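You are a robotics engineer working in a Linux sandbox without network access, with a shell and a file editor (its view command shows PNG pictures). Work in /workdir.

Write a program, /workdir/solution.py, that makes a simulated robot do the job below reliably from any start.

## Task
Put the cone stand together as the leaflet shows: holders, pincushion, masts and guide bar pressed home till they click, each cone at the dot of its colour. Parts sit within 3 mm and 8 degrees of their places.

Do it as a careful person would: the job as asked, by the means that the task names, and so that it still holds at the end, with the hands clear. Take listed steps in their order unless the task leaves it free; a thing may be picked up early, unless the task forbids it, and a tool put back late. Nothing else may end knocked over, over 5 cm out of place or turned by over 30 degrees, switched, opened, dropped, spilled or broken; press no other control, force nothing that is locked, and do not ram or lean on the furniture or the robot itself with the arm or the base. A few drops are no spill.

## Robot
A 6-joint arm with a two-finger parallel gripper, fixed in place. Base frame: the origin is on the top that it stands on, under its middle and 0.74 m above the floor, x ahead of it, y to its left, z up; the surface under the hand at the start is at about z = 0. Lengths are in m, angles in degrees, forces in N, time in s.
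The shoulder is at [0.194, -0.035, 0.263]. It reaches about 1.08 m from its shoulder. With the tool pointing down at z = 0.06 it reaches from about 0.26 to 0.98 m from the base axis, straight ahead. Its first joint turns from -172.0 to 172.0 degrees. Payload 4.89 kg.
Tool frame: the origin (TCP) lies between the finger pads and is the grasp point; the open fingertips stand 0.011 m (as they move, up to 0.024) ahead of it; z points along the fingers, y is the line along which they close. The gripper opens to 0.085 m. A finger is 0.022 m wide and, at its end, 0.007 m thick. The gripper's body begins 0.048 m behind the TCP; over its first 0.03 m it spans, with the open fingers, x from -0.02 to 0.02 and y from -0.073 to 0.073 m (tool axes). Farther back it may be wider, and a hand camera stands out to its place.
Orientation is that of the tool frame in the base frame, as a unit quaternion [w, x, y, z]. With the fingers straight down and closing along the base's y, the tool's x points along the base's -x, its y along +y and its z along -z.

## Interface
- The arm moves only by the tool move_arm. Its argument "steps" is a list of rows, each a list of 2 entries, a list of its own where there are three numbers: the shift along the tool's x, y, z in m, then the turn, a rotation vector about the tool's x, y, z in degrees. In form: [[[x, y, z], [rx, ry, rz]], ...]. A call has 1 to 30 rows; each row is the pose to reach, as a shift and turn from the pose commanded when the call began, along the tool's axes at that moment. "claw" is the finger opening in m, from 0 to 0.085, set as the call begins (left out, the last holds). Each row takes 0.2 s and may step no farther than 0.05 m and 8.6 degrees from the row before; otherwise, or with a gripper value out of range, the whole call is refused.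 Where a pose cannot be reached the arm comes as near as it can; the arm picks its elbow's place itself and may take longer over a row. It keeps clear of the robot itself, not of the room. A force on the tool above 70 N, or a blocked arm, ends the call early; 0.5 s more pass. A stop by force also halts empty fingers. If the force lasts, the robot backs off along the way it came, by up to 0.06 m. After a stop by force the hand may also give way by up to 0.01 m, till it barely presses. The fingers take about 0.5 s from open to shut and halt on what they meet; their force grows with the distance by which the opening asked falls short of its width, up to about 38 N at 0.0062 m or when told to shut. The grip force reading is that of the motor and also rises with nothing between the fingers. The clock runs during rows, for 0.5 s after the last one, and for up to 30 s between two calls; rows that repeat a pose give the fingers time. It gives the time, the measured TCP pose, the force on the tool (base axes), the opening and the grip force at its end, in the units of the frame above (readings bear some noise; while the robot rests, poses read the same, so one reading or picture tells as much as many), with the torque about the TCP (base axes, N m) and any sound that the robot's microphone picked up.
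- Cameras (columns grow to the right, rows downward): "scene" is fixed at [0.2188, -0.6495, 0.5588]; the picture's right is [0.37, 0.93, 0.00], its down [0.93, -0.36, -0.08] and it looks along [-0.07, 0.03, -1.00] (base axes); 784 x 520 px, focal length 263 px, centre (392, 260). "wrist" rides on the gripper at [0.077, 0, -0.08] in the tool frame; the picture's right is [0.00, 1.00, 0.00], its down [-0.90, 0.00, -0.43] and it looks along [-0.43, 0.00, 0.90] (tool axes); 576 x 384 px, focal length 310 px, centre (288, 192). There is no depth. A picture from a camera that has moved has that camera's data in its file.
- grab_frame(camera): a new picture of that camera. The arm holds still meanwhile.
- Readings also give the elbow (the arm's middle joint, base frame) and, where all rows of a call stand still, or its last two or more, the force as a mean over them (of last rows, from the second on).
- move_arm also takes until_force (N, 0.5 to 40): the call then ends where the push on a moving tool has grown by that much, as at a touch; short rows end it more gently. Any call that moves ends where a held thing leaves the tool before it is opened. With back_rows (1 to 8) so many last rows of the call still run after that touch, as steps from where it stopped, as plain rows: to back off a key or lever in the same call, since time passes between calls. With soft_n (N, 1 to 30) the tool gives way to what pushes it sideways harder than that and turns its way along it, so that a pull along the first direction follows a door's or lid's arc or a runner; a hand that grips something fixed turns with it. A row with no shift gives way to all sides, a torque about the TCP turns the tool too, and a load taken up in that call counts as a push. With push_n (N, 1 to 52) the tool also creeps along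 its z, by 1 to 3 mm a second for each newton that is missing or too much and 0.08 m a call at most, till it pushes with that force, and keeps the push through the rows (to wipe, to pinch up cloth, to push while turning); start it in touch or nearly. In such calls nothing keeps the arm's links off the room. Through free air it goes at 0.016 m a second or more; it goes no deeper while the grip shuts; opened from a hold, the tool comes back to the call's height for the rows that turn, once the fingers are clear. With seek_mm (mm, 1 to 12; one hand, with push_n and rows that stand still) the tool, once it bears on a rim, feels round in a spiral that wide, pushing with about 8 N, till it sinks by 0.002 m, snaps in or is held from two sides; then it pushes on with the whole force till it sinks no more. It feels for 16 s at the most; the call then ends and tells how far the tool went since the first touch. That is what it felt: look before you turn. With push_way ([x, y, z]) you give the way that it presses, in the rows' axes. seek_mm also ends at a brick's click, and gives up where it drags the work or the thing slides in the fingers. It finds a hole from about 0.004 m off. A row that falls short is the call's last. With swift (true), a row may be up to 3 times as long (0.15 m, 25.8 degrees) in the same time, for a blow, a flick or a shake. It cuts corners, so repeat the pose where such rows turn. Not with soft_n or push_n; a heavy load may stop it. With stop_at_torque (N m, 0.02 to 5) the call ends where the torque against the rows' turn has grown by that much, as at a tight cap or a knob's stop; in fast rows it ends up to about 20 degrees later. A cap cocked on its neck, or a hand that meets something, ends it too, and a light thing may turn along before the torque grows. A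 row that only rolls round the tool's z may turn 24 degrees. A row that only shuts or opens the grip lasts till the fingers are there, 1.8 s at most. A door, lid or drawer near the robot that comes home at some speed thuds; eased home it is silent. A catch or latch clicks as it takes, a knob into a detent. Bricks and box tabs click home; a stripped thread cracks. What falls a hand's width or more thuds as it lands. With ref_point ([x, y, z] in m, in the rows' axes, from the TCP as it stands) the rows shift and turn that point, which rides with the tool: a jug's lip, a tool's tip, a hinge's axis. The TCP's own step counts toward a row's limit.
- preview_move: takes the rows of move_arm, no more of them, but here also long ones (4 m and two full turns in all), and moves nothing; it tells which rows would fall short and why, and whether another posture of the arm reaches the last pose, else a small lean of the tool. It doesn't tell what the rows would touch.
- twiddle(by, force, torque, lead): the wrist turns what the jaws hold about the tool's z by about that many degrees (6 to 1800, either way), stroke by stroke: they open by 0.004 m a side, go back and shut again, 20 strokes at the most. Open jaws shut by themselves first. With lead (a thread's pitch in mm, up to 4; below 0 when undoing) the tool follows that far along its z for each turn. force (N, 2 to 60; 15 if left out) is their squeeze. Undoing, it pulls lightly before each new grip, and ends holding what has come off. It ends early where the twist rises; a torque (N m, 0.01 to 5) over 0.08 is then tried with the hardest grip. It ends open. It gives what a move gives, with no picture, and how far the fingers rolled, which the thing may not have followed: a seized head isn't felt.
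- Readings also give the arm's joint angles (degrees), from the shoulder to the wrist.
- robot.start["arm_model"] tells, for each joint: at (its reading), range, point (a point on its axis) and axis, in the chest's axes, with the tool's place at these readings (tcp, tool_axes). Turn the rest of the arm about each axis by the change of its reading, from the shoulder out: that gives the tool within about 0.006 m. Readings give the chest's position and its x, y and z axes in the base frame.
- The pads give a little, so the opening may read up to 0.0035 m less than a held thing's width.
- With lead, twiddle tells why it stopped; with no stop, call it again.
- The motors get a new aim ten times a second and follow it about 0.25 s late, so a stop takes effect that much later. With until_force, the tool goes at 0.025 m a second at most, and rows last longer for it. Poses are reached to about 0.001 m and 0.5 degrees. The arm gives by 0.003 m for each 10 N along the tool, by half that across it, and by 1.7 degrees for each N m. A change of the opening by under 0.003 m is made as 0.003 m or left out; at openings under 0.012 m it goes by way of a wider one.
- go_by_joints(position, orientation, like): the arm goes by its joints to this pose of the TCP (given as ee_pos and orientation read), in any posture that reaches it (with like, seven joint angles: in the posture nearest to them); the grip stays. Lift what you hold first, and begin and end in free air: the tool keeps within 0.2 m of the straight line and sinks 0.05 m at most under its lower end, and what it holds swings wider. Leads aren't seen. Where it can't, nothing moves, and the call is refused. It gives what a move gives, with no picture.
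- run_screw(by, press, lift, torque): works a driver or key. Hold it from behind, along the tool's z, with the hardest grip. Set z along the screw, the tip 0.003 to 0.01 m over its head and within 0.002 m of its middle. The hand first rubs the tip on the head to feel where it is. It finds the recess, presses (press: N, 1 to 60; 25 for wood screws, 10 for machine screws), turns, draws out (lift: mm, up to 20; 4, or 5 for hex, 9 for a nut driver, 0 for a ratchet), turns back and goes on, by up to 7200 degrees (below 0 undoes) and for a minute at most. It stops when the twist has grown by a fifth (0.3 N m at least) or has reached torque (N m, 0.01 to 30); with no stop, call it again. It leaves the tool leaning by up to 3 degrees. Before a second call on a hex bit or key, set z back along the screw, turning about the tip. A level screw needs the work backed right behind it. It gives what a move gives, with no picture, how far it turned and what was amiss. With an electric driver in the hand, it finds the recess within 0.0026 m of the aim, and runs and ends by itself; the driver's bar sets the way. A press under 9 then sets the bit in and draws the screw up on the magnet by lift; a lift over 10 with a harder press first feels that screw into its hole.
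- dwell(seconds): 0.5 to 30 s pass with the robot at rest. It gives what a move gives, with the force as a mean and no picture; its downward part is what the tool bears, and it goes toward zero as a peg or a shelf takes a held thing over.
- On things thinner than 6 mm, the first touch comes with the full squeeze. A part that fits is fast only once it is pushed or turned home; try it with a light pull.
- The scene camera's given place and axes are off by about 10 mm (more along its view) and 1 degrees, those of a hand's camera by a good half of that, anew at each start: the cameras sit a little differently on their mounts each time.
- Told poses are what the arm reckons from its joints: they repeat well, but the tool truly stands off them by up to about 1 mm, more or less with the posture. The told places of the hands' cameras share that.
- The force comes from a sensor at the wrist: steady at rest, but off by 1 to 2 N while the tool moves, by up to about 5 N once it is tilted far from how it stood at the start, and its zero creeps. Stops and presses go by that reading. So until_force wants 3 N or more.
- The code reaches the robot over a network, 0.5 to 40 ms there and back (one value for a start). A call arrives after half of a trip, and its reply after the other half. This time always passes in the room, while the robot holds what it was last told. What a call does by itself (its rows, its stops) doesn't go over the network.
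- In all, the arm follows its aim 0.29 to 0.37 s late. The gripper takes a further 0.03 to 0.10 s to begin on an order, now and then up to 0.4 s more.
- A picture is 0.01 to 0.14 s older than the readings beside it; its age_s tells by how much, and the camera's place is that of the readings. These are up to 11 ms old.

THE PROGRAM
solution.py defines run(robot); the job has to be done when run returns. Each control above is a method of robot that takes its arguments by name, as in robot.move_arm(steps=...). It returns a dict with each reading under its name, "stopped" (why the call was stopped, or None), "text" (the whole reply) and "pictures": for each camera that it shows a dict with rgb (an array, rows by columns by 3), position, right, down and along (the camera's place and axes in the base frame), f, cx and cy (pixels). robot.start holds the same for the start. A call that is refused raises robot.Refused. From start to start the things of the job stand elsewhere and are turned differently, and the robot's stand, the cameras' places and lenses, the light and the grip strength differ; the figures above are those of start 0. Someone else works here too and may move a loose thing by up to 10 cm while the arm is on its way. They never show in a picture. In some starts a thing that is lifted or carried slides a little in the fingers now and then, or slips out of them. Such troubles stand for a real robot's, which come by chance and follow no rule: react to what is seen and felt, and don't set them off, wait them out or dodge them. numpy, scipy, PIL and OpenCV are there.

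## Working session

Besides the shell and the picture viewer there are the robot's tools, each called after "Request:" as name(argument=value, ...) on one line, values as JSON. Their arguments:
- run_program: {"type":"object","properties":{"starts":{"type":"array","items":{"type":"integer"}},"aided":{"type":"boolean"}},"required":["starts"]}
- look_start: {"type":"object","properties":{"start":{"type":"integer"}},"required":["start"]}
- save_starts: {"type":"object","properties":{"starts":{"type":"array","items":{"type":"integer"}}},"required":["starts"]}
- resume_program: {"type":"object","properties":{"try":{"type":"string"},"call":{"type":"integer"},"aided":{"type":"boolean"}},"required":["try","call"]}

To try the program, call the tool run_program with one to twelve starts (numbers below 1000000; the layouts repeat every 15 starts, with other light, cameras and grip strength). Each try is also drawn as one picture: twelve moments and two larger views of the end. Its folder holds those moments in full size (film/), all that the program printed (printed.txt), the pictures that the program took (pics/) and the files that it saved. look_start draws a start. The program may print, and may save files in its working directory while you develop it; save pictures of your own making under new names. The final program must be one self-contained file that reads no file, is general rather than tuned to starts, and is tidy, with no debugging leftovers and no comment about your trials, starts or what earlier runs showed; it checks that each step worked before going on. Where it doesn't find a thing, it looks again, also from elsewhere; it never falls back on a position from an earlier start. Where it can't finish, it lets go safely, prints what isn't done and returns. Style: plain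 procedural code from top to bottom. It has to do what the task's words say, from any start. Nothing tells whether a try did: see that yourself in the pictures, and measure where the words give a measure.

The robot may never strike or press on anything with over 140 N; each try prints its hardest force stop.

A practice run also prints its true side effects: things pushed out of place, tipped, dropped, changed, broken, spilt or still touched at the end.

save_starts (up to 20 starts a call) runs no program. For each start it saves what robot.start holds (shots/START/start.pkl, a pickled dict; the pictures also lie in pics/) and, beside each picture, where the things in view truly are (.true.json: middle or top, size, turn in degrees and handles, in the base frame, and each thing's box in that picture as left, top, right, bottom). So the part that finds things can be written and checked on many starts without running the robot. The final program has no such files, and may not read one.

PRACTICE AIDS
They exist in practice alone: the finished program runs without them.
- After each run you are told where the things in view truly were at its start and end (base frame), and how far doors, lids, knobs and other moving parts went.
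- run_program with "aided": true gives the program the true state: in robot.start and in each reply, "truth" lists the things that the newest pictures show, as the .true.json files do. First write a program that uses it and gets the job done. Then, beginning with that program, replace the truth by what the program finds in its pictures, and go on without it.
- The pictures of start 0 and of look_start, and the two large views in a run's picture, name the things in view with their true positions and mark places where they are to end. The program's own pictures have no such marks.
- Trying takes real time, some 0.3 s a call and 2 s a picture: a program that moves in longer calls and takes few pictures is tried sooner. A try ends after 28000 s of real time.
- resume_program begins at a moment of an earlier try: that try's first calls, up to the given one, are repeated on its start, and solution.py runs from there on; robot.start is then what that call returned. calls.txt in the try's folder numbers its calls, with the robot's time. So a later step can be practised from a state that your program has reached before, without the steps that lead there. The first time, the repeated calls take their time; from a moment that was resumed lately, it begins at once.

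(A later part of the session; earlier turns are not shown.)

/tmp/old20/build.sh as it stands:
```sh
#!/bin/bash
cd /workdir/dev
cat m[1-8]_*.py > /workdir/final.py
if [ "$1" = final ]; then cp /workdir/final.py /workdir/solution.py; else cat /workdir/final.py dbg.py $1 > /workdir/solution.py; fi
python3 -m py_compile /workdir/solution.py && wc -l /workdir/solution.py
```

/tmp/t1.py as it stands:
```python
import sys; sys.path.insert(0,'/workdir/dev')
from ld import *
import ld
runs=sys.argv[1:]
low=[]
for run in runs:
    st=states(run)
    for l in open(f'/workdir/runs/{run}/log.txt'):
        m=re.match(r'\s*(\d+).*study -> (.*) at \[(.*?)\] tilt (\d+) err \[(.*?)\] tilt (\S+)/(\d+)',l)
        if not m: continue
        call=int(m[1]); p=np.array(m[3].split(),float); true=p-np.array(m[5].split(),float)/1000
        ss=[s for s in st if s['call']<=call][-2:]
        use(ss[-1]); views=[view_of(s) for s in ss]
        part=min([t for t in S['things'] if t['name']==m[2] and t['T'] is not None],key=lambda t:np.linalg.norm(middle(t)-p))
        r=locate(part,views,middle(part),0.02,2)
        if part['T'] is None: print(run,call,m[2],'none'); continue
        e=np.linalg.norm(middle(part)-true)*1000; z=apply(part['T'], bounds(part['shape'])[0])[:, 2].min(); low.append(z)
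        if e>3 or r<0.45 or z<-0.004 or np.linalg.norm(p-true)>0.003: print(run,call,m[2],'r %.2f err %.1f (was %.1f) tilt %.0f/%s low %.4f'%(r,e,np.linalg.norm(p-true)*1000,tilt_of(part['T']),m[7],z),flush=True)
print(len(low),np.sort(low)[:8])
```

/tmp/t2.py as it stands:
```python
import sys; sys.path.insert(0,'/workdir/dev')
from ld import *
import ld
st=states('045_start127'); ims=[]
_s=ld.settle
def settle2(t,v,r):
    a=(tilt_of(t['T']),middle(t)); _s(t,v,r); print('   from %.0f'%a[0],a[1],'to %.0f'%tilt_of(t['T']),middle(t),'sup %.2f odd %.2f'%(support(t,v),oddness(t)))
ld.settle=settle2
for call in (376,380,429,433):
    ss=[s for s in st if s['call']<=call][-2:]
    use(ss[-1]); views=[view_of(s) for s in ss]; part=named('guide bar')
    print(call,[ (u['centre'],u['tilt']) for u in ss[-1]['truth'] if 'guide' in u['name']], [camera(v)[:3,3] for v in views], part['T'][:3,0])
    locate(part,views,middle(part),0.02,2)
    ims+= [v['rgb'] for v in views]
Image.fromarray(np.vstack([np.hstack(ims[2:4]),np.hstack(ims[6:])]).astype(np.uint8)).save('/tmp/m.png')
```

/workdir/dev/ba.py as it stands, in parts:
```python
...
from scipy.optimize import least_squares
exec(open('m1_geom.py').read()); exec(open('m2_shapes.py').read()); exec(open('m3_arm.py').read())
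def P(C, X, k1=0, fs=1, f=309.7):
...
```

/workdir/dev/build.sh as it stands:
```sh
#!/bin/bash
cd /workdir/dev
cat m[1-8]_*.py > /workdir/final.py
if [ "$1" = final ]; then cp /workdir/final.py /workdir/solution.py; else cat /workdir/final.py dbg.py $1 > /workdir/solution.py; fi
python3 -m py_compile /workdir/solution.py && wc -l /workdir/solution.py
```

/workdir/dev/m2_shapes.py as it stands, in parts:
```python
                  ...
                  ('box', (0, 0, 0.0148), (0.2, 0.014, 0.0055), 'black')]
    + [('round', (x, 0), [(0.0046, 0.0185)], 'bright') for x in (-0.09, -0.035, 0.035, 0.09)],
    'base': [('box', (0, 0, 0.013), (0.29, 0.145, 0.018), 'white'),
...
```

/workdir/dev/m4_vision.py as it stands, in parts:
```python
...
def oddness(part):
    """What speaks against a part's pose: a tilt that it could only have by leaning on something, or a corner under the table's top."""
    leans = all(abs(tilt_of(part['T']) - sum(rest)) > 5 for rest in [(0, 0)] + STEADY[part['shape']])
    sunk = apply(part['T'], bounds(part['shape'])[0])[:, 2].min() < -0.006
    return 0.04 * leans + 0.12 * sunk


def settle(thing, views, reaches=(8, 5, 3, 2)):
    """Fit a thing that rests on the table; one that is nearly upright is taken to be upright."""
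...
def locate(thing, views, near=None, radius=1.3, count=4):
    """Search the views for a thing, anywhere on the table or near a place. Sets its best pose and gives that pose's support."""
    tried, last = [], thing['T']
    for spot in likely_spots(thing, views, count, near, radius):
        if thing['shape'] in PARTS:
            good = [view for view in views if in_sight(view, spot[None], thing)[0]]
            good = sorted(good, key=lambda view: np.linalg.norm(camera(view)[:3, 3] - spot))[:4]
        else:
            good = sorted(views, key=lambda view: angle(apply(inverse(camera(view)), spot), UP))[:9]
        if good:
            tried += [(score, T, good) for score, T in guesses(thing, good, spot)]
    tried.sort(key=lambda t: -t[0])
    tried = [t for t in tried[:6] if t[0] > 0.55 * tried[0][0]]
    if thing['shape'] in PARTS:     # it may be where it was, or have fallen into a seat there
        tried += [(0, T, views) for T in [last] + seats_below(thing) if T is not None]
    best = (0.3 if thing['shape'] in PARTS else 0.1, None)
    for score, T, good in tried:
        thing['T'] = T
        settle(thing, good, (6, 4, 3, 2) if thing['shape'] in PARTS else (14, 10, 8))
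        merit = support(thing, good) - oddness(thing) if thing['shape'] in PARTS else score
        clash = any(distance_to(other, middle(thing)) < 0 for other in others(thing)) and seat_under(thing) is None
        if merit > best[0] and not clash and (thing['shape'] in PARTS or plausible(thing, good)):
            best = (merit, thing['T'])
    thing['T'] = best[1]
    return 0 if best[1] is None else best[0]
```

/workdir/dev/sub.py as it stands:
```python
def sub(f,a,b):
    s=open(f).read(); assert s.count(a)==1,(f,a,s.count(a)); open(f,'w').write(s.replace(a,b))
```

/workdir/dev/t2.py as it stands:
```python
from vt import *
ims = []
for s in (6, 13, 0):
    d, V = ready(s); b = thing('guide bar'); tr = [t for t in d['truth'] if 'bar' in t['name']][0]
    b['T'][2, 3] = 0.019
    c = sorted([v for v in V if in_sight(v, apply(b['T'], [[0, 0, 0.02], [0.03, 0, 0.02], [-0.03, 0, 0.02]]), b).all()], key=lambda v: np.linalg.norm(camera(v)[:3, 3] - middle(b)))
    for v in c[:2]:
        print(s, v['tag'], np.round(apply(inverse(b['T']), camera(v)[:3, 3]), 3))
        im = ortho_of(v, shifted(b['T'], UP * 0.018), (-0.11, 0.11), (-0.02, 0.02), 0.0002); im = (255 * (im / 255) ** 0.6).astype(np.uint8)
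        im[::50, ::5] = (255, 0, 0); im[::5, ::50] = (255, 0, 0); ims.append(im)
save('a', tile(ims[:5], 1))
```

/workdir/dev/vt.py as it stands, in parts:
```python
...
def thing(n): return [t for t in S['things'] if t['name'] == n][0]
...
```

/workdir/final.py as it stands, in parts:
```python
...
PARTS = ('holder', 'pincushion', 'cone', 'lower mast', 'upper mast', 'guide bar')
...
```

```bash
cd /workdir/dev; python3 - <<'E'
from sub import sub
sub('m2_shapes.py', "[('round', (x, 0), [(0.0046, 0.0185)], 'bright') for x in (-0.09, -0.035, 0.035, 0.09)]", "[('round', (x, 0), [(0.0046, z)], 'bright') for x in (-0.09, -0.035, 0.035, 0.09) for z in (0.0111, 0.0185)]")
sub('m4_vision.py', "0.12 * sunk", "0.2 * sunk")
E
./build.sh; python3 /tmp/t2.py; sed -i 's/if not m: continue/if not m or "guide" not in m[2]: continue/; s/if e>3 or/if 1 or/' /tmp/t1.py; python3 /tmp/t1.py 045_start127 045_start120 045_start121 045_start125 045_start126
```

```text
1796 /workdir/solution.py
376 [([0.239, -0.317, 0.028], 171)] [array([ 0.1746, -0.4556,  0.2051]), array([ 0.1543, -0.2575,  0.236 ])] [-0.5845  0.7997  0.1369]
   from 180 [ 0.2396 -0.317   0.0255] to 177 [ 0.2393 -0.3181  0.0258] sup 0.41 odd 0.00
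   from 0 [ 0.2366 -0.317   0.0175] to 6 [ 0.238  -0.3167  0.0137] sup 0.44 odd 0.04
   from 0 [ 0.2306 -0.308   0.0175] to 0 [ 0.2312 -0.309   0.0191] sup 0.24 odd 0.00
   from 180 [ 0.2276 -0.302   0.0255] to 178 [ 0.2294 -0.3024  0.0252] sup 0.25 odd 0.00
   from 45 [ 0.2396 -0.317   0.0221] to 43 [ 0.2399 -0.3174  0.0196] sup 0.28 odd 0.04
   from 45 [ 0.2276 -0.293   0.0221] to 47 [ 0.2285 -0.293   0.0223] sup 0.21 odd 0.04
   from 8 [ 0.2381 -0.3155  0.0077] to 9 [ 0.2379 -0.3149  0.0081] sup 0.68 odd 0.24
380 [([0.239, -0.317, 0.028], 171)] [array([ 0.1635, -0.246 ,  0.2366]), array([ 0.1539, -0.4436,  0.2047])] [-0.5852  0.7978  0.1449]
   from 0 [ 0.2364 -0.3149  0.0175] to 0 [ 0.2376 -0.3172  0.0147] sup 0.32 odd 0.00
   from 0 [ 0.2289 -0.3059  0.0175] to 0 [ 0.2295 -0.3061  0.0164] sup 0.22 odd 0.00
   from 180 [ 0.2364 -0.3179  0.0375] to 176 [ 0.2381 -0.3181  0.0323] sup 0.39 odd 0.00
   from 180 [ 0.2379 -0.3149  0.0255] to 176 [ 0.2386 -0.317   0.0248] sup 0.41 odd 0.00
   from 45 [ 0.2514 -0.3209  0.0141] to 47 [ 0.2511 -0.3224  0.0147] sup 0.22 odd 0.04
   from 45 [ 0.2229 -0.3119  0.0141] to 44 [ 0.2237 -0.3121  0.012 ] sup 0.21 odd 0.04
   from 9 [ 0.2379 -0.3149  0.0081] to 9 [ 0.2379 -0.3149  0.0074] sup 0.72 odd 0.24
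429 [([0.519, -0.31, 0.018], 180)] [array([ 0.4739, -0.4584,  0.2124]), array([ 0.3674, -0.2917,  0.2146])] [ 0.5061  0.8624 -0.0098]
   from 180 [ 0.5216 -0.3082  0.0175] to 180 [ 0.5198 -0.311   0.0168] sup 0.64 odd 0.00
   from 180 [ 0.5216 -0.3067  0.0175] to 179 [ 0.5225 -0.3057  0.0174] sup 0.35 odd 0.00
   from 90 [ 0.5336 -0.3082  0.0088] to 95 [ 0.5335 -0.3083  0.0094] sup 0.39 odd 0.00
   from 45 [ 0.5246 -0.3187  0.0141] to 43 [ 0.5267 -0.3164  0.0116] sup 0.28 odd 0.04
   from 90 [ 0.5186 -0.2932  0.0088] to 85 [ 0.5185 -0.2937  0.0073] sup 0.35 odd 0.00
   from 90 [ 0.5246 -0.3217  0.0088] to 95 [ 0.5262 -0.3203  0.0098] sup 0.41 odd 0.04
   from 178 [ 0.5201 -0.3112  0.0166] to 180 [ 0.5199 -0.3111  0.0168] sup 0.64 odd 0.00
433 [([0.519, -0.31, 0.018], 180)] [array([ 0.3654, -0.3122,  0.2144]), array([ 0.4923, -0.1589,  0.2134])] [ 0.5065  0.8622 -0.0052]
   from 45 [ 0.5197 -0.3129  0.0141] to 47 [ 0.5222 -0.316   0.0101] sup 0.34 odd 0.04
   from 180 [ 0.5197 -0.3129  0.0175] to 179 [ 0.5197 -0.3111  0.0169] sup 0.62 odd 0.00
   from 45 [ 0.5182 -0.3069  0.0221] to 44 [ 0.5191 -0.3097  0.0196] sup 0.28 odd 0.04
   from 180 [ 0.5182 -0.3069  0.0255] to 177 [ 0.5194 -0.3087  0.0216] sup 0.33 odd 0.00
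   from 90 [ 0.5107 -0.3069  0.0088] to 93 [ 0.5117 -0.3066  0.008 ] sup 0.52 odd 0.00
   from 90 [ 0.5332 -0.3069  0.0088] to 91 [ 0.5318 -0.3081  0.011 ] sup 0.42 odd 0.00
   from 177 [ 0.5197 -0.3114  0.0175] to 179 [ 0.5197 -0.3112  0.0169] sup 0.62 odd 0.00
045_start127 355 guide bar r 0.78 err 1.2 (was 1.2) tilt 0/0 low 0.0055
045_start127 376 guide bar r 0.44 err 20.0 (was 20.0) tilt 9/171 low -0.0101
045_start127 380 guide bar r 0.48 err 20.4 (was 20.7) tilt 9/171 low -0.0108
045_start127 429 guide bar r 0.64 err 2.3 (was 1.6) tilt 180/180 low -0.0008
045_start127 433 guide bar r 0.62 err 2.0 (was 12.4) tilt 179/180 low -0.0008
045_start127 442 guide bar r 0.74 err 1.2 (was 1.3) tilt 179/180 low -0.0000
045_start127 462 guide bar r 0.52 err 2.1 (was 1.8) tilt 91/90 low 0.0005
045_start120 381 guide bar r 0.65 err 0.7 (was 0.3) tilt 0/0 low 0.0063
045_start120 394 guide bar r 0.67 err 0.5 (was 0.7) tilt 0/0 low 0.0058
045_start121 455 guide bar r 0.86 err 0.3 (was 0.8) tilt 0/0 low 0.0058
045_start125 433 guide bar r 0.74 err 1.5 (was 1.2) tilt 0/0 low 0.0054
045_start126 443 guide bar r 0.71 err 0.8 (was 0.7) tilt 0/0 low 0.0059
12 [-0.0108 -0.0101 -0.0008 -0.0008 -0.      0.0005  0.0054  0.0055]
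```

```bash
cd /workdir/dev; python3 - <<'E'
from sub import sub
sub('m4_vision.py', """    for score, T, good in tried:
        thing['T'] = T
        settle(thing, good, (6, 4, 3, 2) if thing['shape'] in PARTS else (14, 10, 8))
""", """    searches = [(6, 4, 3, 2) if thing['shape'] in PARTS else (14, 10, 8)]
    searches += [(20, 16, 12, 9, 6, 4, 3, 2)] * (thing['shape'] == 'guide bar')      # its ends are far off where it leans
    for (score, T, good), reaches in itertools.product(tried, searches):
        thing['T'] = T
        settle(thing, good, reaches)
""")
E
./build.sh; python3 /tmp/t2.py | head -30;  python3 /tmp/t1.py 045_start127 045_start120 045_start121 045_start125 045_start126 045_start130 045_start132 045_start134 042_start99
```

```text
1798 /workdir/solution.py
376 [([0.239, -0.317, 0.028], 171)] [array([ 0.1746, -0.4556,  0.2051]), array([ 0.1543, -0.2575,  0.236 ])] [-0.5845  0.7997  0.1369]
   from 180 [ 0.2396 -0.317   0.0255] to 177 [ 0.2393 -0.3181  0.0258] sup 0.41 odd 0.00
   from 180 [ 0.2396 -0.317   0.0255] to 171 [ 0.2387 -0.318   0.0284] sup 0.68 odd 0.04
   from 0 [ 0.2366 -0.317   0.0175] to 6 [ 0.238  -0.3167  0.0137] sup 0.44 odd 0.04
   from 0 [ 0.2366 -0.317   0.0175] to 9 [ 0.2378 -0.315   0.0083] sup 0.68 odd 0.24
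   from 0 [ 0.2306 -0.308   0.0175] to 0 [ 0.2312 -0.309   0.0191] sup 0.24 odd 0.00
   from 0 [ 0.2306 -0.308   0.0175] to 9 [ 0.2378 -0.315   0.0083] sup 0.68 odd 0.24
   from 180 [ 0.2276 -0.302   0.0255] to 178 [ 0.2294 -0.3024  0.0252] sup 0.25 odd 0.00
   from 180 [ 0.2276 -0.302   0.0255] to 175 [ 0.2307 -0.3054  0.0258] sup 0.27 odd 0.04
   from 45 [ 0.2396 -0.317   0.0221] to 43 [ 0.2399 -0.3174  0.0196] sup 0.28 odd 0.04
   from 45 [ 0.2396 -0.317   0.0221] to 40 [ 0.243  -0.3116  0.0108] sup 0.47 odd 0.04
   from 45 [ 0.2276 -0.293   0.0221] to 47 [ 0.2285 -0.293   0.0223] sup 0.21 odd 0.04
   from 45 [ 0.2276 -0.293   0.0221] to 48 [ 0.2278 -0.2907  0.0194] sup 0.27 odd 0.04
   from 8 [ 0.2381 -0.3155  0.0077] to 9 [ 0.2379 -0.3149  0.0081] sup 0.68 odd 0.24
   from 8 [ 0.2381 -0.3155  0.0077] to 9 [ 0.2379 -0.3149  0.0081] sup 0.68 odd 0.24
380 [([0.239, -0.317, 0.028], 171)] [array([ 0.1635, -0.246 ,  0.2366]), array([ 0.1539, -0.4436,  0.2047])] [-0.5852  0.7978  0.1449]
   from 0 [ 0.2364 -0.3149  0.0175] to 0 [ 0.2376 -0.3172  0.0147] sup 0.32 odd 0.00
   from 0 [ 0.2364 -0.3149  0.0175] to 9 [ 0.2378 -0.315   0.0075] sup 0.72 odd 0.24
   from 0 [ 0.2289 -0.3059  0.0175] to 0 [ 0.2295 -0.3061  0.0164] sup 0.22 odd 0.00
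   from 0 [ 0.2289 -0.3059  0.0175] to 7 [ 0.2342 -0.3105  0.0112] sup 0.37 odd 0.24
   from 180 [ 0.2364 -0.3179  0.0375] to 176 [ 0.2381 -0.3181  0.0323] sup 0.39 odd 0.00
   from 180 [ 0.2364 -0.3179  0.0375] to 171 [ 0.2387 -0.318   0.0278] sup 0.71 odd 0.04
   from 180 [ 0.2379 -0.3149  0.0255] to 176 [ 0.2386 -0.317   0.0248] sup 0.41 odd 0.00
   from 180 [ 0.2379 -0.3149  0.0255] to 171 [ 0.2387 -0.318   0.0277] sup 0.71 odd 0.04
   from 45 [ 0.2514 -0.3209  0.0141] to 47 [ 0.2511 -0.3224  0.0147] sup 0.22 odd 0.04
   from 45 [ 0.2514 -0.3209  0.0141] to 47 [ 0.2528 -0.3236  0.0085] sup 0.32 odd 0.24
   from 45 [ 0.2229 -0.3119  0.0141] to 44 [ 0.2237 -0.3121  0.012 ] sup 0.21 odd 0.04
   from 45 [ 0.2229 -0.3119  0.0141] to 32 [ 0.2239 -0.3067  0.015 ] sup 0.32 odd 0.04
   from 9 [ 0.2379 -0.3149  0.0081] to 9 [ 0.2379 -0.3149  0.0074] sup 0.72 odd 0.24
   from 9 [ 0.2379 -0.3149  0.0081] to 9 [ 0.2379 -0.3149  0.0074] sup 0.72 odd 0.24
045_start127 355 guide bar r 0.78 err 1.2 (was 1.2) tilt 0/0 low 0.0055
045_start127 376 guide bar r 0.64 err 1.2 (was 20.0) tilt 171/171 low 0.0006
045_start127 380 guide bar r 0.67 err 1.0 (was 20.7) tilt 171/171 low -0.0001
045_start127 429 guide bar r 0.64 err 2.3 (was 1.6) tilt 180/180 low -0.0008
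045_start127 433 guide bar r 0.62 err 2.0 (was 12.4) tilt 179/180 low -0.0008
045_start127 442 guide bar r 0.74 err 1.2 (was 1.3) tilt 179/180 low -0.0000
045_start127 462 guide bar r 0.52 err 2.1 (was 1.8) tilt 91/90 low 0.0005
045_start120 381 guide bar r 0.65 err 0.7 (was 0.3) tilt 0/0 low 0.0063
045_start120 394 guide bar r 0.67 err 0.5 (was 0.7) tilt 0/0 low 0.0058
045_start121 455 guide bar r 0.86 err 0.3 (was 0.8) tilt 0/0 low 0.0058
045_start125 433 guide bar r 0.74 err 1.5 (was 1.2) tilt 0/0 low 0.0054
045_start126 443 guide bar r 0.71 err 0.8 (was 0.7) tilt 0/0 low 0.0059
045_start130 359 guide bar r 0.80 err 1.3 (was 1.1) tilt 0/0 low 0.0055
045_start132 364 guide bar r 0.65 err 0.4 (was 0.5) tilt 0/0 low 0.0066
045_start134 457 guide bar r 0.76 err 1.3 (was 1.2) tilt 0/0 low 0.0060
042_start99 317 guide bar r 0.76 err 0.4 (was 0.7) tilt 0/0 low 0.0060
042_start99 331 guide bar r 0.74 err 0.7 (was 0.7) tilt 0/0 low 0.0060
17 [-0.0008 -0.0008 -0.0001 -0.      0.0005  0.0006  0.0054  0.0055]
```

```bash
cd /workdir/dev; ./build.sh final
```

```text
1718 /workdir/solution.py
```

Request:
run_program(starts=[309,310,311,312,313,314,315,316,317,318,319,320])

```text
start 309: the program ran to its end; ended at 935 s after 416 calls; force stops 0; side effects: none; picture: runs/046_start309/film.png
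truly, at the start (base frame, m): cone stand base middle [0.203, -0.491, 0.042], turned 95.0 degrees; red overlock cone middle [0.16, -0.717, 0.058], turned 180.0 degrees; yellow overlock cone middle [0.235, -0.813, 0.058], turned 180.0 degrees; green overlock cone middle [0.145, -0.844, 0.058], turned 68.0 degrees; blue overlock cone middle [0.235, -0.717, 0.058], turned 180.0 degrees; cone holder middle [0.36, -0.831, 0.031], turned 180.0 degrees; cone holder middle [0.352, -0.713, 0.024], turned -18.0 degrees; cone holder middle [0.298, -0.831, 0.031], turned 180.0 degrees; cone holder middle [0.298, -0.699, 0.031], turned 180.0 degrees; green lower mast middle [0.251, -0.208, 0.055], turned 165.0 degrees; white upper mast middle [0.282, -0.092, 0.048], turned 165.0 degrees; thread guide bar middle [0.194, -0.131, 0.024], turned 75.0 degrees; pink pincushion middle [0.363, -0.176, 0.03], turned 165.0 degrees; mast board middle [0.281, -0.154, 0.01], turned 75.0 degrees
truly, at the end (base frame, m): cone stand base middle [0.203, -0.49, 0.042], turned 95.0 degrees; red overlock cone middle [0.234, -0.592, 0.071], turned -172.0 degrees; yellow overlock cone middle [0.228, -0.523, 0.071], turned -178.0 degrees; green overlock cone middle [0.222, -0.455, 0.071], turned 46.0 degrees; blue overlock cone middle [0.215, -0.386, 0.071], turned -173.0 degrees; cone holder middle [0.228, -0.523, 0.044], turned 177.0 degrees; cone holder middle [0.222, -0.454, 0.044], turned -176.0 degrees; green lower mast middle [0.155, -0.495, 0.074], turned 95.0 degrees; white upper mast middle [0.155, -0.495, 0.152], turned -85.0 degrees; thread guide bar middle [0.155, -0.495, 0.198], turned 95.0 degrees; pink pincushion middle [0.15, -0.395, 0.044], turned 129.0 degrees; cone stand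 leaflet middle [0.004, -0.493, 0.133], turned 90.0 degrees; cone board middle [0.26, -0.765, 0.005], turned 90.0 degrees; mast board middle [0.281, -0.154, 0.01], turned 75.0 degrees
Trying again: the holder slipped out of the fingers.
Trying again: the guide bar slipped out of the fingers.
The cone stand is put together.

start 310: the program ran to its end; ended at 889 s after 399 calls; force stops 0; side effects: none; picture: runs/046_start310/film.png
truly, at the start (base frame, m): cone stand base middle [0.303, -0.422, 0.042], turned -6.0 degrees; red overlock cone middle [0.16, -0.717, 0.058], turned 180.0 degrees; yellow overlock cone middle [0.235, -0.813, 0.058], turned 180.0 degrees; green overlock cone middle [0.077, -0.923, 0.021], turned -66.0 degrees; blue overlock cone middle [0.235, -0.717, 0.058], turned 180.0 degrees; cone holder middle [0.36, -0.831, 0.031], turned 180.0 degrees; cone holder middle [0.36, -0.699, 0.031], turned 180.0 degrees; cone holder middle [0.293, -0.887, 0.019], turned -82.0 degrees; cone holder middle [0.298, -0.699, 0.031], turned 180.0 degrees; green lower mast middle [0.245, -0.255, 0.055], turned -180.0 degrees; white upper mast middle [0.245, -0.135, 0.048], turned -180.0 degrees; thread guide bar middle [0.17, -0.195, 0.024], turned 90.0 degrees; pink pincushion middle [0.345, -0.195, 0.03], turned -180.0 degrees; cone stand leaflet middle [-0.015, -0.48, 0.133], turned 90.0 degrees; cone board middle [0.26, -0.765, 0.005], turned 90.0 degrees; mast board middle [0.26, -0.195, 0.01], turned 90.0 degrees
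truly, at the end (base frame, m): cone stand base middle [0.305, -0.423, 0.042], turned -6.0 degrees; red overlock cone middle [0.2, -0.434, 0.071], turned 179.0 degrees; yellow overlock cone middle [0.268, -0.442, 0.071], turned -175.0 degrees; green overlock cone middle [0.336, -0.449, 0.071], turned -149.0 degrees; blue overlock cone middle [0.405, -0.456, 0.071], turned -152.0 degrees; cone holder middle [0.336, -0.449, 0.044], turned -174.0 degrees; cone holder middle [0.268, -0.441, 0.044], turned 170.0 degrees; green lower mast middle [0.31, -0.376, 0.074], turned 174.0 degrees; white upper mast middle [0.31, -0.376, 0.152], turned 174.0 degrees; thread guide bar middle [0.31, -0.376, 0.198], turned 174.0 degrees; pink pincushion middle [0.409, -0.39, 0.044], turned -180.0 degrees; mast board middle [0.26, -0.195, 0.01], turned 90.0 degrees; cone stand leaflet middle [-0.015, -0.48, 0.133], turned 90.0 degrees; cone board middle [0.26, -0.765, 0.005], turned 90.0 degrees
The cone stand is put together.

start 311: the program ran to its end; ended at 880 s after 390 calls; force stops 0; side effects: none; picture: runs/046_start311/film.png
truly, at the start (base frame, m): cone stand base middle [0.427, 0.245, 0.042], turned -77.0 degrees; red overlock cone middle [0.233, 0.39, 0.058], turned 90.0 degrees; yellow overlock cone middle [0.137, 0.315, 0.058], turned 90.0 degrees; green overlock cone middle [0.133, 0.406, 0.058], turned -108.0 degrees; blue overlock cone middle [0.233, 0.315, 0.058], turned 90.0 degrees; cone holder middle [0.119, 0.19, 0.031], turned 90.0 degrees; cone holder middle [0.282, 0.173, 0.024], turned -57.0 degrees; cone holder middle [0.119, 0.252, 0.031], turned 90.0 degrees; cone holder middle [0.22, 0.242, 0.024], turned -1.0 degrees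; green lower mast middle [0.733, 0.313, 0.055], turned 96.0 degrees; white upper mast middle [0.852, 0.326, 0.048], turned 96.0 degrees; thread guide bar middle [0.784, 0.394, 0.024], turned 6.0 degrees; pink pincushion middle [0.789, 0.113, 0.021], turned 91.0 degrees
truly, at the end (base frame, m): cone stand base middle [0.427, 0.245, 0.042], turned -77.0 degrees; red overlock cone middle [0.382, 0.341, 0.071], turned 65.0 degrees; yellow overlock cone middle [0.398, 0.273, 0.071], turned 51.0 degrees; green overlock cone middle [0.414, 0.207, 0.071], turned -163.0 degrees; blue overlock cone middle [0.43, 0.139, 0.071], turned 51.0 degrees; cone holder middle [0.413, 0.207, 0.044], turned 48.0 degrees; cone holder middle [0.397, 0.274, 0.044], turned -161.0 degrees; green lower mast middle [0.473, 0.256, 0.074], turned 104.0 degrees; white upper mast middle [0.473, 0.256, 0.152], turned 103.0 degrees; thread guide bar middle [0.473, 0.256, 0.198], turned -77.0 degrees; pink pincushion middle [0.493, 0.158, 0.044], turned 98.0 degrees; cone board middle [0.185, 0.29, 0.005], turned 0.0 degrees; cone stand leaflet middle [0.45, 0.567, 0.133], turned 1.0 degrees
The cone stand is put together.

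start 312: the program ran to its end; ended at 1043 s after 452 calls; force stops 0; side effects: none; picture: runs/046_start312/film.png
truly, at the start (base frame, m): cone stand base middle [0.276, -0.473, 0.042], turned 85.0 degrees; red overlock cone middle [0.158, -0.686, 0.058], turned 81.0 degrees; yellow overlock cone middle [0.235, -0.813, 0.058], turned -180.0 degrees; green overlock cone middle [0.162, -0.832, 0.058], turned -65.0 degrees; blue overlock cone middle [0.235, -0.696, 0.058], turned -168.0 degrees; cone holder middle [0.36, -0.831, 0.031], turned -180.0 degrees; cone holder middle [0.372, -0.675, 0.024], turned 92.0 degrees; cone holder middle [0.3, -0.857, 0.024], turned 31.0 degrees; cone holder middle [0.314, -0.752, 0.024], turned 62.0 degrees; green lower mast middle [0.232, -0.225, 0.055], turned -180.0 degrees; white upper mast middle [0.231, -0.105, 0.048], turned -180.0 degrees; thread guide bar middle [0.157, -0.165, 0.024], turned 90.0 degrees; pink pincushion middle [0.425, -0.176, 0.021], turned 93.0 degrees; cone stand leaflet middle [-0.015, -0.48, 0.133], turned 90.0 degrees; cone board middle [0.26, -0.765, 0.005], turned 90.0 degrees
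truly, at the end (base frame, m): cone stand base middle [0.27, -0.478, 0.042], turned 83.0 degrees; red overlock cone middle [0.28, -0.584, 0.071], turned 87.0 degrees; yellow overlock cone middle [0.288, -0.515, 0.071], turned 171.0 degrees; green overlock cone middle [0.296, -0.446, 0.071], turned -50.0 degrees; blue overlock cone middle [0.304, -0.378, 0.071], turned -165.0 degrees; cone holder middle [0.28, -0.583, 0.044], turned -178.0 degrees; cone holder middle [0.288, -0.515, 0.044], turned -141.0 degrees; cone holder middle [0.296, -0.446, 0.044], turned -160.0 degrees; green lower mast middle [0.223, -0.473, 0.074], turned -96.0 degrees; white upper mast middle [0.223, -0.473, 0.152], turned -96.0 degrees; thread guide bar middle [0.223, -0.473, 0.198], turned 85.0 degrees; pink pincushion middle [0.238, -0.374, 0.044], turned 57.0 degrees; cone stand leaflet middle [-0.015, -0.48, 0.133], turned 90.0 degrees; cone board middle [0.26, -0.765, 0.005], turned 90.0 degrees; mast board middle [0.247, -0.165, 0.01], turned 90.0 degrees
Trying again: the guide bar slipped out of the fingers.
The cone stand is put together.

start 313: the program ran to its end; ended at 1018 s after 457 calls; force stops 0; side effects: none; picture: runs/046_start313/film.png
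truly, at the start (base frame, m): cone stand base middle [0.34, -0.44, 0.042], turned 170.0 degrees; red overlock cone middle [0.16, -0.717, 0.058], turned 180.0 degrees; yellow overlock cone middle [0.224, -0.947, 0.022], turned -153.0 degrees; green overlock cone middle [0.145, -0.835, 0.058], turned 140.0 degrees; blue overlock cone middle [0.235, -0.717, 0.058], turned 180.0 degrees; cone holder middle [0.36, -0.831, 0.031], turned 180.0 degrees; cone holder middle [0.361, -0.668, 0.024], turned -150.0 degrees; cone holder middle [0.282, -0.959, 0.015], turned 69.0 degrees; cone holder middle [0.325, -0.753, 0.024], turned -4.0 degrees; green lower mast middle [0.245, -0.254, 0.055], turned 180.0 degrees; white upper mast middle [0.245, -0.134, 0.048], turned 180.0 degrees; thread guide bar middle [0.17, -0.194, 0.024], turned 90.0 degrees; pink pincushion middle [0.432, -0.223, 0.021], turned -145.0 degrees; mast board middle [0.26, -0.194, 0.01], turned 90.0 degrees
truly, at the end (base frame, m): cone stand base middle [0.34, -0.44, 0.042], turned 171.0 degrees; red overlock cone middle [0.446, -0.436, 0.071], turned -147.0 degrees; yellow overlock cone middle [0.378, -0.424, 0.071], turned -94.0 degrees; green overlock cone middle [0.309, -0.413, 0.071], turned 168.0 degrees; blue overlock cone middle [0.242, -0.401, 0.071], turned 161.0 degrees; cone holder middle [0.31, -0.413, 0.044], turned -69.0 degrees; cone holder middle [0.378, -0.424, 0.044], turned -140.0 degrees; green lower mast middle [0.332, -0.488, 0.074], turned 171.0 degrees; white upper mast middle [0.332, -0.488, 0.152], turned 171.0 degrees; thread guide bar middle [0.332, -0.488, 0.198], turned -9.0 degrees; pink pincushion middle [0.234, -0.467, 0.044], turned -174.0 degrees; mast board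 middle [0.26, -0.194, 0.01], turned 90.0 degrees; cone stand leaflet middle [-0.019, -0.492, 0.133], turned 90.0 degrees; cone board middle [0.26, -0.765, 0.005], turned 90.0 degrees
The cone stand is put together.

start 314: the program ran to its end; ended at 1105 s after 495 calls; force stops 0; side effects: none; picture: runs/046_start314/film.png
truly, at the start (base frame, m): cone stand base middle [0.312, -0.474, 0.042], turned 175.0 degrees; red overlock cone middle [0.16, -0.717, 0.058], turned 180.0 degrees; yellow overlock cone middle [0.235, -0.813, 0.058], turned 180.0 degrees; green overlock cone middle [0.062, -0.814, 0.022], turned -90.0 degrees; blue overlock cone middle [0.164, -0.596, 0.022], turned -164.0 degrees; cone holder middle [0.36, -0.831, 0.031], turned 180.0 degrees; cone holder middle [0.369, -0.674, 0.024], turned -146.0 degrees; cone holder middle [0.31, -0.823, 0.024], turned -1.0 degrees; cone holder middle [0.273, -0.74, 0.024], turned -154.0 degrees; green lower mast middle [0.257, -0.226, 0.055], turned -177.0 degrees; white upper mast middle [0.251, -0.106, 0.048], turned -177.0 degrees; thread guide bar middle [0.179, -0.17, 0.024], turned 93.0 degrees; pink pincushion middle [0.47, -0.145, 0.021], turned 114.0 degrees; mast board middle [0.269, -0.166, 0.01], turned 93.0 degrees
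truly, at the end (base frame, m): cone stand base middle [0.314, -0.475, 0.042], turned 176.0 degrees; red overlock cone middle [0.419, -0.46, 0.071], turned -144.0 degrees; yellow overlock cone middle [0.35, -0.455, 0.071], turned -155.0 degrees; green overlock cone middle [0.281, -0.451, 0.071], turned 11.0 degrees; blue overlock cone middle [0.212, -0.445, 0.071], turned 23.0 degrees; cone holder middle [0.281, -0.45, 0.044], turned -96.0 degrees; cone holder middle [0.35, -0.455, 0.044], turned -138.0 degrees; green lower mast middle [0.31, -0.523, 0.074], turned 177.0 degrees; white upper mast middle [0.31, -0.523, 0.152], turned 176.0 degrees; thread guide bar middle [0.31, -0.523, 0.198], turned -5.0 degrees; pink pincushion middle [0.211, -0.512, 0.044], turned -168.0 degrees; cone stand leaflet middle [-0.013, -0.502, 0.133], turned 92.0 degrees; mast board middle [0.269, -0.166, 0.01], turned 93.0 degrees; cone board middle [0.26, -0.765, 0.005], turned 90.0 degrees
The cone stand is put together.

start 315: the program ran to its end; ended at 1198 s after 524 calls; force stops 0; side effects: none; picture: runs/046_start315/film.png
truly, at the start (base frame, m): cone stand base middle [0.222, -0.48, 0.042], turned -69.0 degrees; red overlock cone middle [0.161, -0.738, 0.058], turned 78.0 degrees; yellow overlock cone middle [0.202, -0.822, 0.058], turned 157.0 degrees; green overlock cone middle [0.049, -0.848, 0.022], turned 93.0 degrees; blue overlock cone middle [0.235, -0.717, 0.058], turned 180.0 degrees; cone holder middle [0.36, -0.831, 0.031], turned -180.0 degrees; cone holder middle [0.36, -0.699, 0.031], turned 180.0 degrees; cone holder middle [0.3, -0.857, 0.024], turned 61.0 degrees; cone holder middle [0.31, -0.746, 0.024], turned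 80.0 degrees; green lower mast middle [0.247, -0.201, 0.055], turned 163.0 degrees; white upper mast middle [0.283, -0.087, 0.048], turned 163.0 degrees; thread guide bar middle [0.194, -0.122, 0.024], turned 73.0 degrees; pink pincushion middle [0.361, -0.174, 0.03], turned 163.0 degrees; mast board middle [0.28, -0.149, 0.01], turned 73.0 degrees
truly, at the end (base frame, m): cone stand base middle [0.221, -0.48, 0.042], turned -69.0 degrees; red overlock cone middle [0.164, -0.391, 0.071], turned 79.0 degrees; yellow overlock cone middle [0.189, -0.455, 0.071], turned -180.0 degrees; green overlock cone middle [0.213, -0.52, 0.071], turned -90.0 degrees; blue overlock cone middle [0.237, -0.584, 0.071], turned -168.0 degrees; cone holder middle [0.237, -0.585, 0.044], turned 175.0 degrees; cone holder middle [0.213, -0.52, 0.044], turned 178.0 degrees; cone holder middle [0.189, -0.455, 0.044], turned -108.0 degrees; green lower mast middle [0.266, -0.463, 0.074], turned -69.0 degrees; white upper mast middle [0.266, -0.463, 0.152], turned -70.0 degrees; thread guide bar middle [0.266, -0.463, 0.198], turned -70.0 degrees; pink pincushion middle [0.298, -0.558, 0.044], turned 137.0 degrees; cone stand leaflet middle [-0.024, -0.456, 0.133], turned 90.0 degrees; cone board middle [0.26, -0.765, 0.005], turned 90.0 degrees; mast board middle [0.28, -0.149, 0.01], turned 73.0 degrees
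Trying again: the holder slipped out of the fingers.
Trying again: the green cone slipped out of the fingers.
Trying again: the guide bar slipped round in the fingers.
Trying again: the guide bar slipped out of the fingers.
The cone stand is put together.

start 316: the program ran to its end; ended at 1218 s after 557 calls; force stops 1, the hardest at 80 N; side effects: none; picture: runs/046_start316/film.png
truly, at the start (base frame, m): cone stand base middle [0.469, 0.228, 0.042], turned -128.0 degrees; red overlock cone middle [0.233, 0.39, 0.058], turned 90.0 degrees; yellow overlock cone middle [0.152, 0.312, 0.058], turned -16.0 degrees; green overlock cone middle [0.137, 0.39, 0.058], turned 90.0 degrees; blue overlock cone middle [0.265, 0.303, 0.058], turned -81.0 degrees; cone holder middle [0.056, 0.202, 0.018], turned -141.0 degrees; cone holder middle [0.281, 0.205, 0.024], turned 120.0 degrees; cone holder middle [0.013, 0.268, 0.015], turned 29.0 degrees; cone holder middle [0.174, 0.233, 0.024], turned 141.0 degrees; green lower mast middle [0.717, 0.319, 0.055], turned 95.0 degrees; white upper mast middle [0.837, 0.33, 0.048], turned 95.0 degrees; thread guide bar middle [0.77, 0.399, 0.024], turned 5.0 degrees; pink pincushion middle [0.736, 0.119, 0.021], turned -136.0 degrees; cone stand leaflet middle [0.407, 0.555, 0.133], turned -4.0 degrees; cone board middle [0.185, 0.29, 0.005], turned 0.0 degrees
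truly, at the end (base frame, m): cone stand base middle [0.47, 0.228, 0.042], turned -128.0 degrees; red overlock cone middle [0.516, 0.323, 0.071], turned 62.0 degrees; yellow overlock cone middle [0.474, 0.268, 0.071], turned -48.0 degrees; green overlock cone middle [0.431, 0.214, 0.071], turned -12.0 degrees; blue overlock cone middle [0.389, 0.159, 0.071], turned -97.0 degrees; cone holder middle [0.516, 0.323, 0.044], turned -21.0 degrees; cone holder middle [0.431, 0.214, 0.044], turned 66.0 degrees; cone holder middle [0.473, 0.268, 0.044], turned 51.0 degrees; green lower mast middle [0.508, 0.198, 0.074], turned 52.0 degrees; white upper mast middle [0.508, 0.198, 0.152], turned 52.0 degrees; thread guide bar middle [0.508, 0.198, 0.198], turned 52.0 degrees; pink pincushion middle [0.443, 0.122, 0.044], turned -125.0 degrees
Trying again: the yellow cone slipped out of the fingers.
Trying again: the yellow cone slipped out of the fingers.
Trying again: the green cone slipped out of the fingers.
The cone stand is put together.

start 317: the program ran to its end; ended at 905 s after 418 calls; force stops 0; side effects: none; picture: runs/046_start317/film.png
truly, at the start (base frame, m): cone stand base middle [0.313, -0.48, 0.042], turned -40.0 degrees; red overlock cone middle [0.16, -0.717, 0.058], turned 180.0 degrees; yellow overlock cone middle [0.235, -0.813, 0.058], turned 180.0 degrees; green overlock cone middle [0.16, -0.813, 0.058], turned 180.0 degrees; blue overlock cone middle [0.233, -0.693, 0.058], turned -93.0 degrees; cone holder middle [0.358, -0.818, 0.024], turned 54.0 degrees; cone holder middle [0.354, -0.75, 0.024], turned 134.0 degrees; cone holder middle [0.298, -0.831, 0.031], turned 180.0 degrees; cone holder middle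 [0.298, -0.699, 0.031], turned 180.0 degrees; green lower mast middle [0.23, -0.257, 0.055], turned 175.0 degrees; white upper mast middle [0.24, -0.138, 0.048], turned 175.0 degrees; thread guide bar middle [0.16, -0.191, 0.024], turned 85.0 degrees; pink pincushion middle [0.436, -0.211, 0.021], turned -105.0 degrees; mast board middle [0.25, -0.199, 0.01], turned 85.0 degrees; cone stand leaflet middle [-0.015, -0.48, 0.133], turned 90.0 degrees
truly, at the end (base frame, m): cone stand base middle [0.313, -0.48, 0.042], turned -40.0 degrees; red overlock cone middle [0.219, -0.431, 0.071], turned -176.0 degrees; yellow overlock cone middle [0.272, -0.474, 0.071], turned -180.0 degrees; green overlock cone middle [0.325, -0.519, 0.071], turned -161.0 degrees; blue overlock cone middle [0.378, -0.563, 0.071], turned -36.0 degrees; green lower mast middle [0.343, -0.443, 0.074], turned 140.0 degrees; white upper mast middle [0.343, -0.443, 0.152], turned 140.0 degrees; thread guide bar middle [0.343, -0.443, 0.198], turned 140.0 degrees; pink pincushion middle [0.418, -0.51, 0.044], turned -121.0 degrees; cone board middle [0.26, -0.765, 0.005], turned 90.0 degrees; cone stand leaflet middle [-0.015, -0.48, 0.133], turned 90.0 degrees; mast board middle [0.25, -0.199, 0.01], turned 85.0 degrees
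Trying again: the green cone slipped out of the fingers.
The cone stand is put together.

start 318: the program ran to its end; ended at 875 s after 401 calls; force stops 0; side effects: none; picture: runs/046_start318/film.png
truly, at the start (base frame, m): cone stand base middle [0.334, -0.473, 0.042], turned 142.0 degrees; red overlock cone middle [0.16, -0.717, 0.058], turned 180.0 degrees; yellow overlock cone middle [0.198, -0.94, 0.022], turned -2.0 degrees; green overlock cone middle [0.145, -0.793, 0.058], turned -31.0 degrees; blue overlock cone middle [0.235, -0.717, 0.058], turned 180.0 degrees; cone holder middle [0.36, -0.831, 0.031], turned 180.0 degrees; cone holder middle [0.36, -0.699, 0.031], turned 180.0 degrees; cone holder middle [0.298, -0.831, 0.031], turned 180.0 degrees; cone holder middle [0.315, -0.757, 0.024], turned -97.0 degrees; green lower mast middle [0.239, -0.231, 0.055], turned 179.0 degrees; white upper mast middle [0.241, -0.111, 0.048], turned 179.0 degrees; thread guide bar middle [0.165, -0.169, 0.024], turned 89.0 degrees; pink pincushion middle [0.427, -0.203, 0.021], turned 130.0 degrees; cone stand leaflet middle [-0.016, -0.514, 0.133], turned 89.0 degrees; vinyl record middle [-0.058, -1.14, 0.168], turned 180.0 degrees; vinyl record middle [-0.113, -1.14, 0.168], turned 180.0 degrees
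truly, at the end (base frame, m): cone stand base middle [0.334, -0.473, 0.042], turned 142.0 degrees; red overlock cone middle [0.429, -0.519, 0.071], turned -167.0 degrees; yellow overlock cone middle [0.375, -0.476, 0.071], turned 13.0 degrees; green overlock cone middle [0.319, -0.435, 0.071], turned -20.0 degrees; blue overlock cone middle [0.265, -0.392, 0.071], turned 149.0 degrees; green lower mast middle [0.305, -0.511, 0.074], turned 143.0 degrees; white upper mast middle [0.305, -0.511, 0.152], turned 143.0 degrees; thread guide bar middle [0.305, -0.511, 0.198], turned 143.0 degrees; pink pincushion middle [0.228, -0.447, 0.044], turned 107.0 degrees; mast board middle [0.255, -0.171, 0.01], turned 89.0 degrees
The cone stand is put together.

start 319: the program ran to its end; ended at 867 s after 403 calls; force stops 0; side effects: none; picture: runs/046_start319/film.png
truly, at the start (base frame, m): cone stand base middle [0.334, -0.475, 0.042], turned 10.0 degrees; red overlock cone middle [0.16, -0.717, 0.058], turned 180.0 degrees; yellow overlock cone middle [0.235, -0.813, 0.058], turned 180.0 degrees; green overlock cone middle [0.131, -0.828, 0.058], turned -61.0 degrees; blue overlock cone middle [0.229, -0.692, 0.058], turned 82.0 degrees; cone holder middle [0.352, -0.854, 0.024], turned -99.0 degrees; cone holder middle [0.349, -0.772, 0.024], turned 24.0 degrees; cone holder middle [0.298, -0.831, 0.031], turned 180.0 degrees; cone holder middle [0.298, -0.699, 0.031], turned 180.0 degrees; green lower mast middle [0.229, -0.241, 0.055], turned 176.0 degrees; white upper mast middle [0.237, -0.122, 0.048], turned 176.0 degrees; thread guide bar middle [0.158, -0.176, 0.024], turned 86.0 degrees; pink pincushion middle [0.431,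 -0.166, 0.021], turned -79.0 degrees; mast board middle [0.248, -0.182, 0.01], turned 86.0 degrees
truly, at the end (base frame, m): cone stand base middle [0.334, -0.475, 0.042], turned 10.0 degrees; red overlock cone middle [0.236, -0.516, 0.071], turned -173.0 degrees; yellow overlock cone middle [0.304, -0.503, 0.071], turned -176.0 degrees; green overlock cone middle [0.372, -0.491, 0.071], turned -77.0 degrees; blue overlock cone middle [0.44, -0.479, 0.071], turned 105.0 degrees; green lower mast middle [0.325, -0.428, 0.074], turned -170.0 degrees; white upper mast middle [0.325, -0.428, 0.152], turned -170.0 degrees; thread guide bar middle [0.325, -0.428, 0.198], turned 10.0 degrees; pink pincushion middle [0.424, -0.414, 0.044], turned -102.0 degrees; cone board middle [0.26, -0.765, 0.005], turned 90.0 degrees; cone stand leaflet middle [-0.013, -0.522, 0.133], turned 89.0 degrees; mast board middle [0.248, -0.182, 0.01], turned 86.0 degrees
The cone stand is put together.

start 320: the program ran to its end; ended at 1010 s after 441 calls; force stops 0; side effects: none; picture: runs/046_start320/film.png
truly, at the start (base frame, m): cone stand base middle [0.305, -0.457, 0.042], turned 32.0 degrees; red overlock cone middle [0.16, -0.717, 0.058], turned 180.0 degrees; yellow overlock cone middle [0.235, -0.813, 0.058], turned 180.0 degrees; green overlock cone middle [0.053, -0.842, 0.022], turned -93.0 degrees; blue overlock cone middle [0.235, -0.717, 0.058], turned 180.0 degrees; cone holder middle [0.344, -0.762, 0.024], turned 100.0 degrees; cone holder middle [0.36, -0.699, 0.031], turned 180.0 degrees; cone holder middle [0.295, -0.85, 0.024], turned -116.0 degrees; cone holder middle [0.298, -0.699, 0.031], turned 180.0 degrees; green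 lower mast middle [0.255, -0.228, 0.055], turned -175.0 degrees; white upper mast middle [0.245, -0.108, 0.048], turned -175.0 degrees; thread guide bar middle [0.176, -0.174, 0.024], turned 95.0 degrees; pink pincushion middle [0.35, -0.16, 0.03], turned -175.0 degrees; mast board middle [0.265, -0.167, 0.01], turned 95.0 degrees
truly, at the end (base frame, m): cone stand base middle [0.305, -0.457, 0.042], turned 32.0 degrees; red overlock cone middle [0.23, -0.531, 0.071], turned 178.0 degrees; yellow overlock cone middle [0.288, -0.495, 0.071], turned -160.0 degrees; green overlock cone middle [0.346, -0.458, 0.071], turned 101.0 degrees; blue overlock cone middle [0.404, -0.42, 0.071], turned -152.0 degrees; green lower mast middle [0.279, -0.417, 0.074], turned -148.0 degrees; white upper mast middle [0.279, -0.417, 0.152], turned -148.0 degrees; thread guide bar middle [0.279, -0.417, 0.198], turned 32.0 degrees; pink pincushion middle [0.366, -0.367, 0.044], turned 166.0 degrees; cone board middle [0.26, -0.765, 0.005], turned 90.0 degrees; cone stand leaflet middle [-0.017, -0.496, 0.133], turned 90.0 degrees
The cone stand is put together.
```

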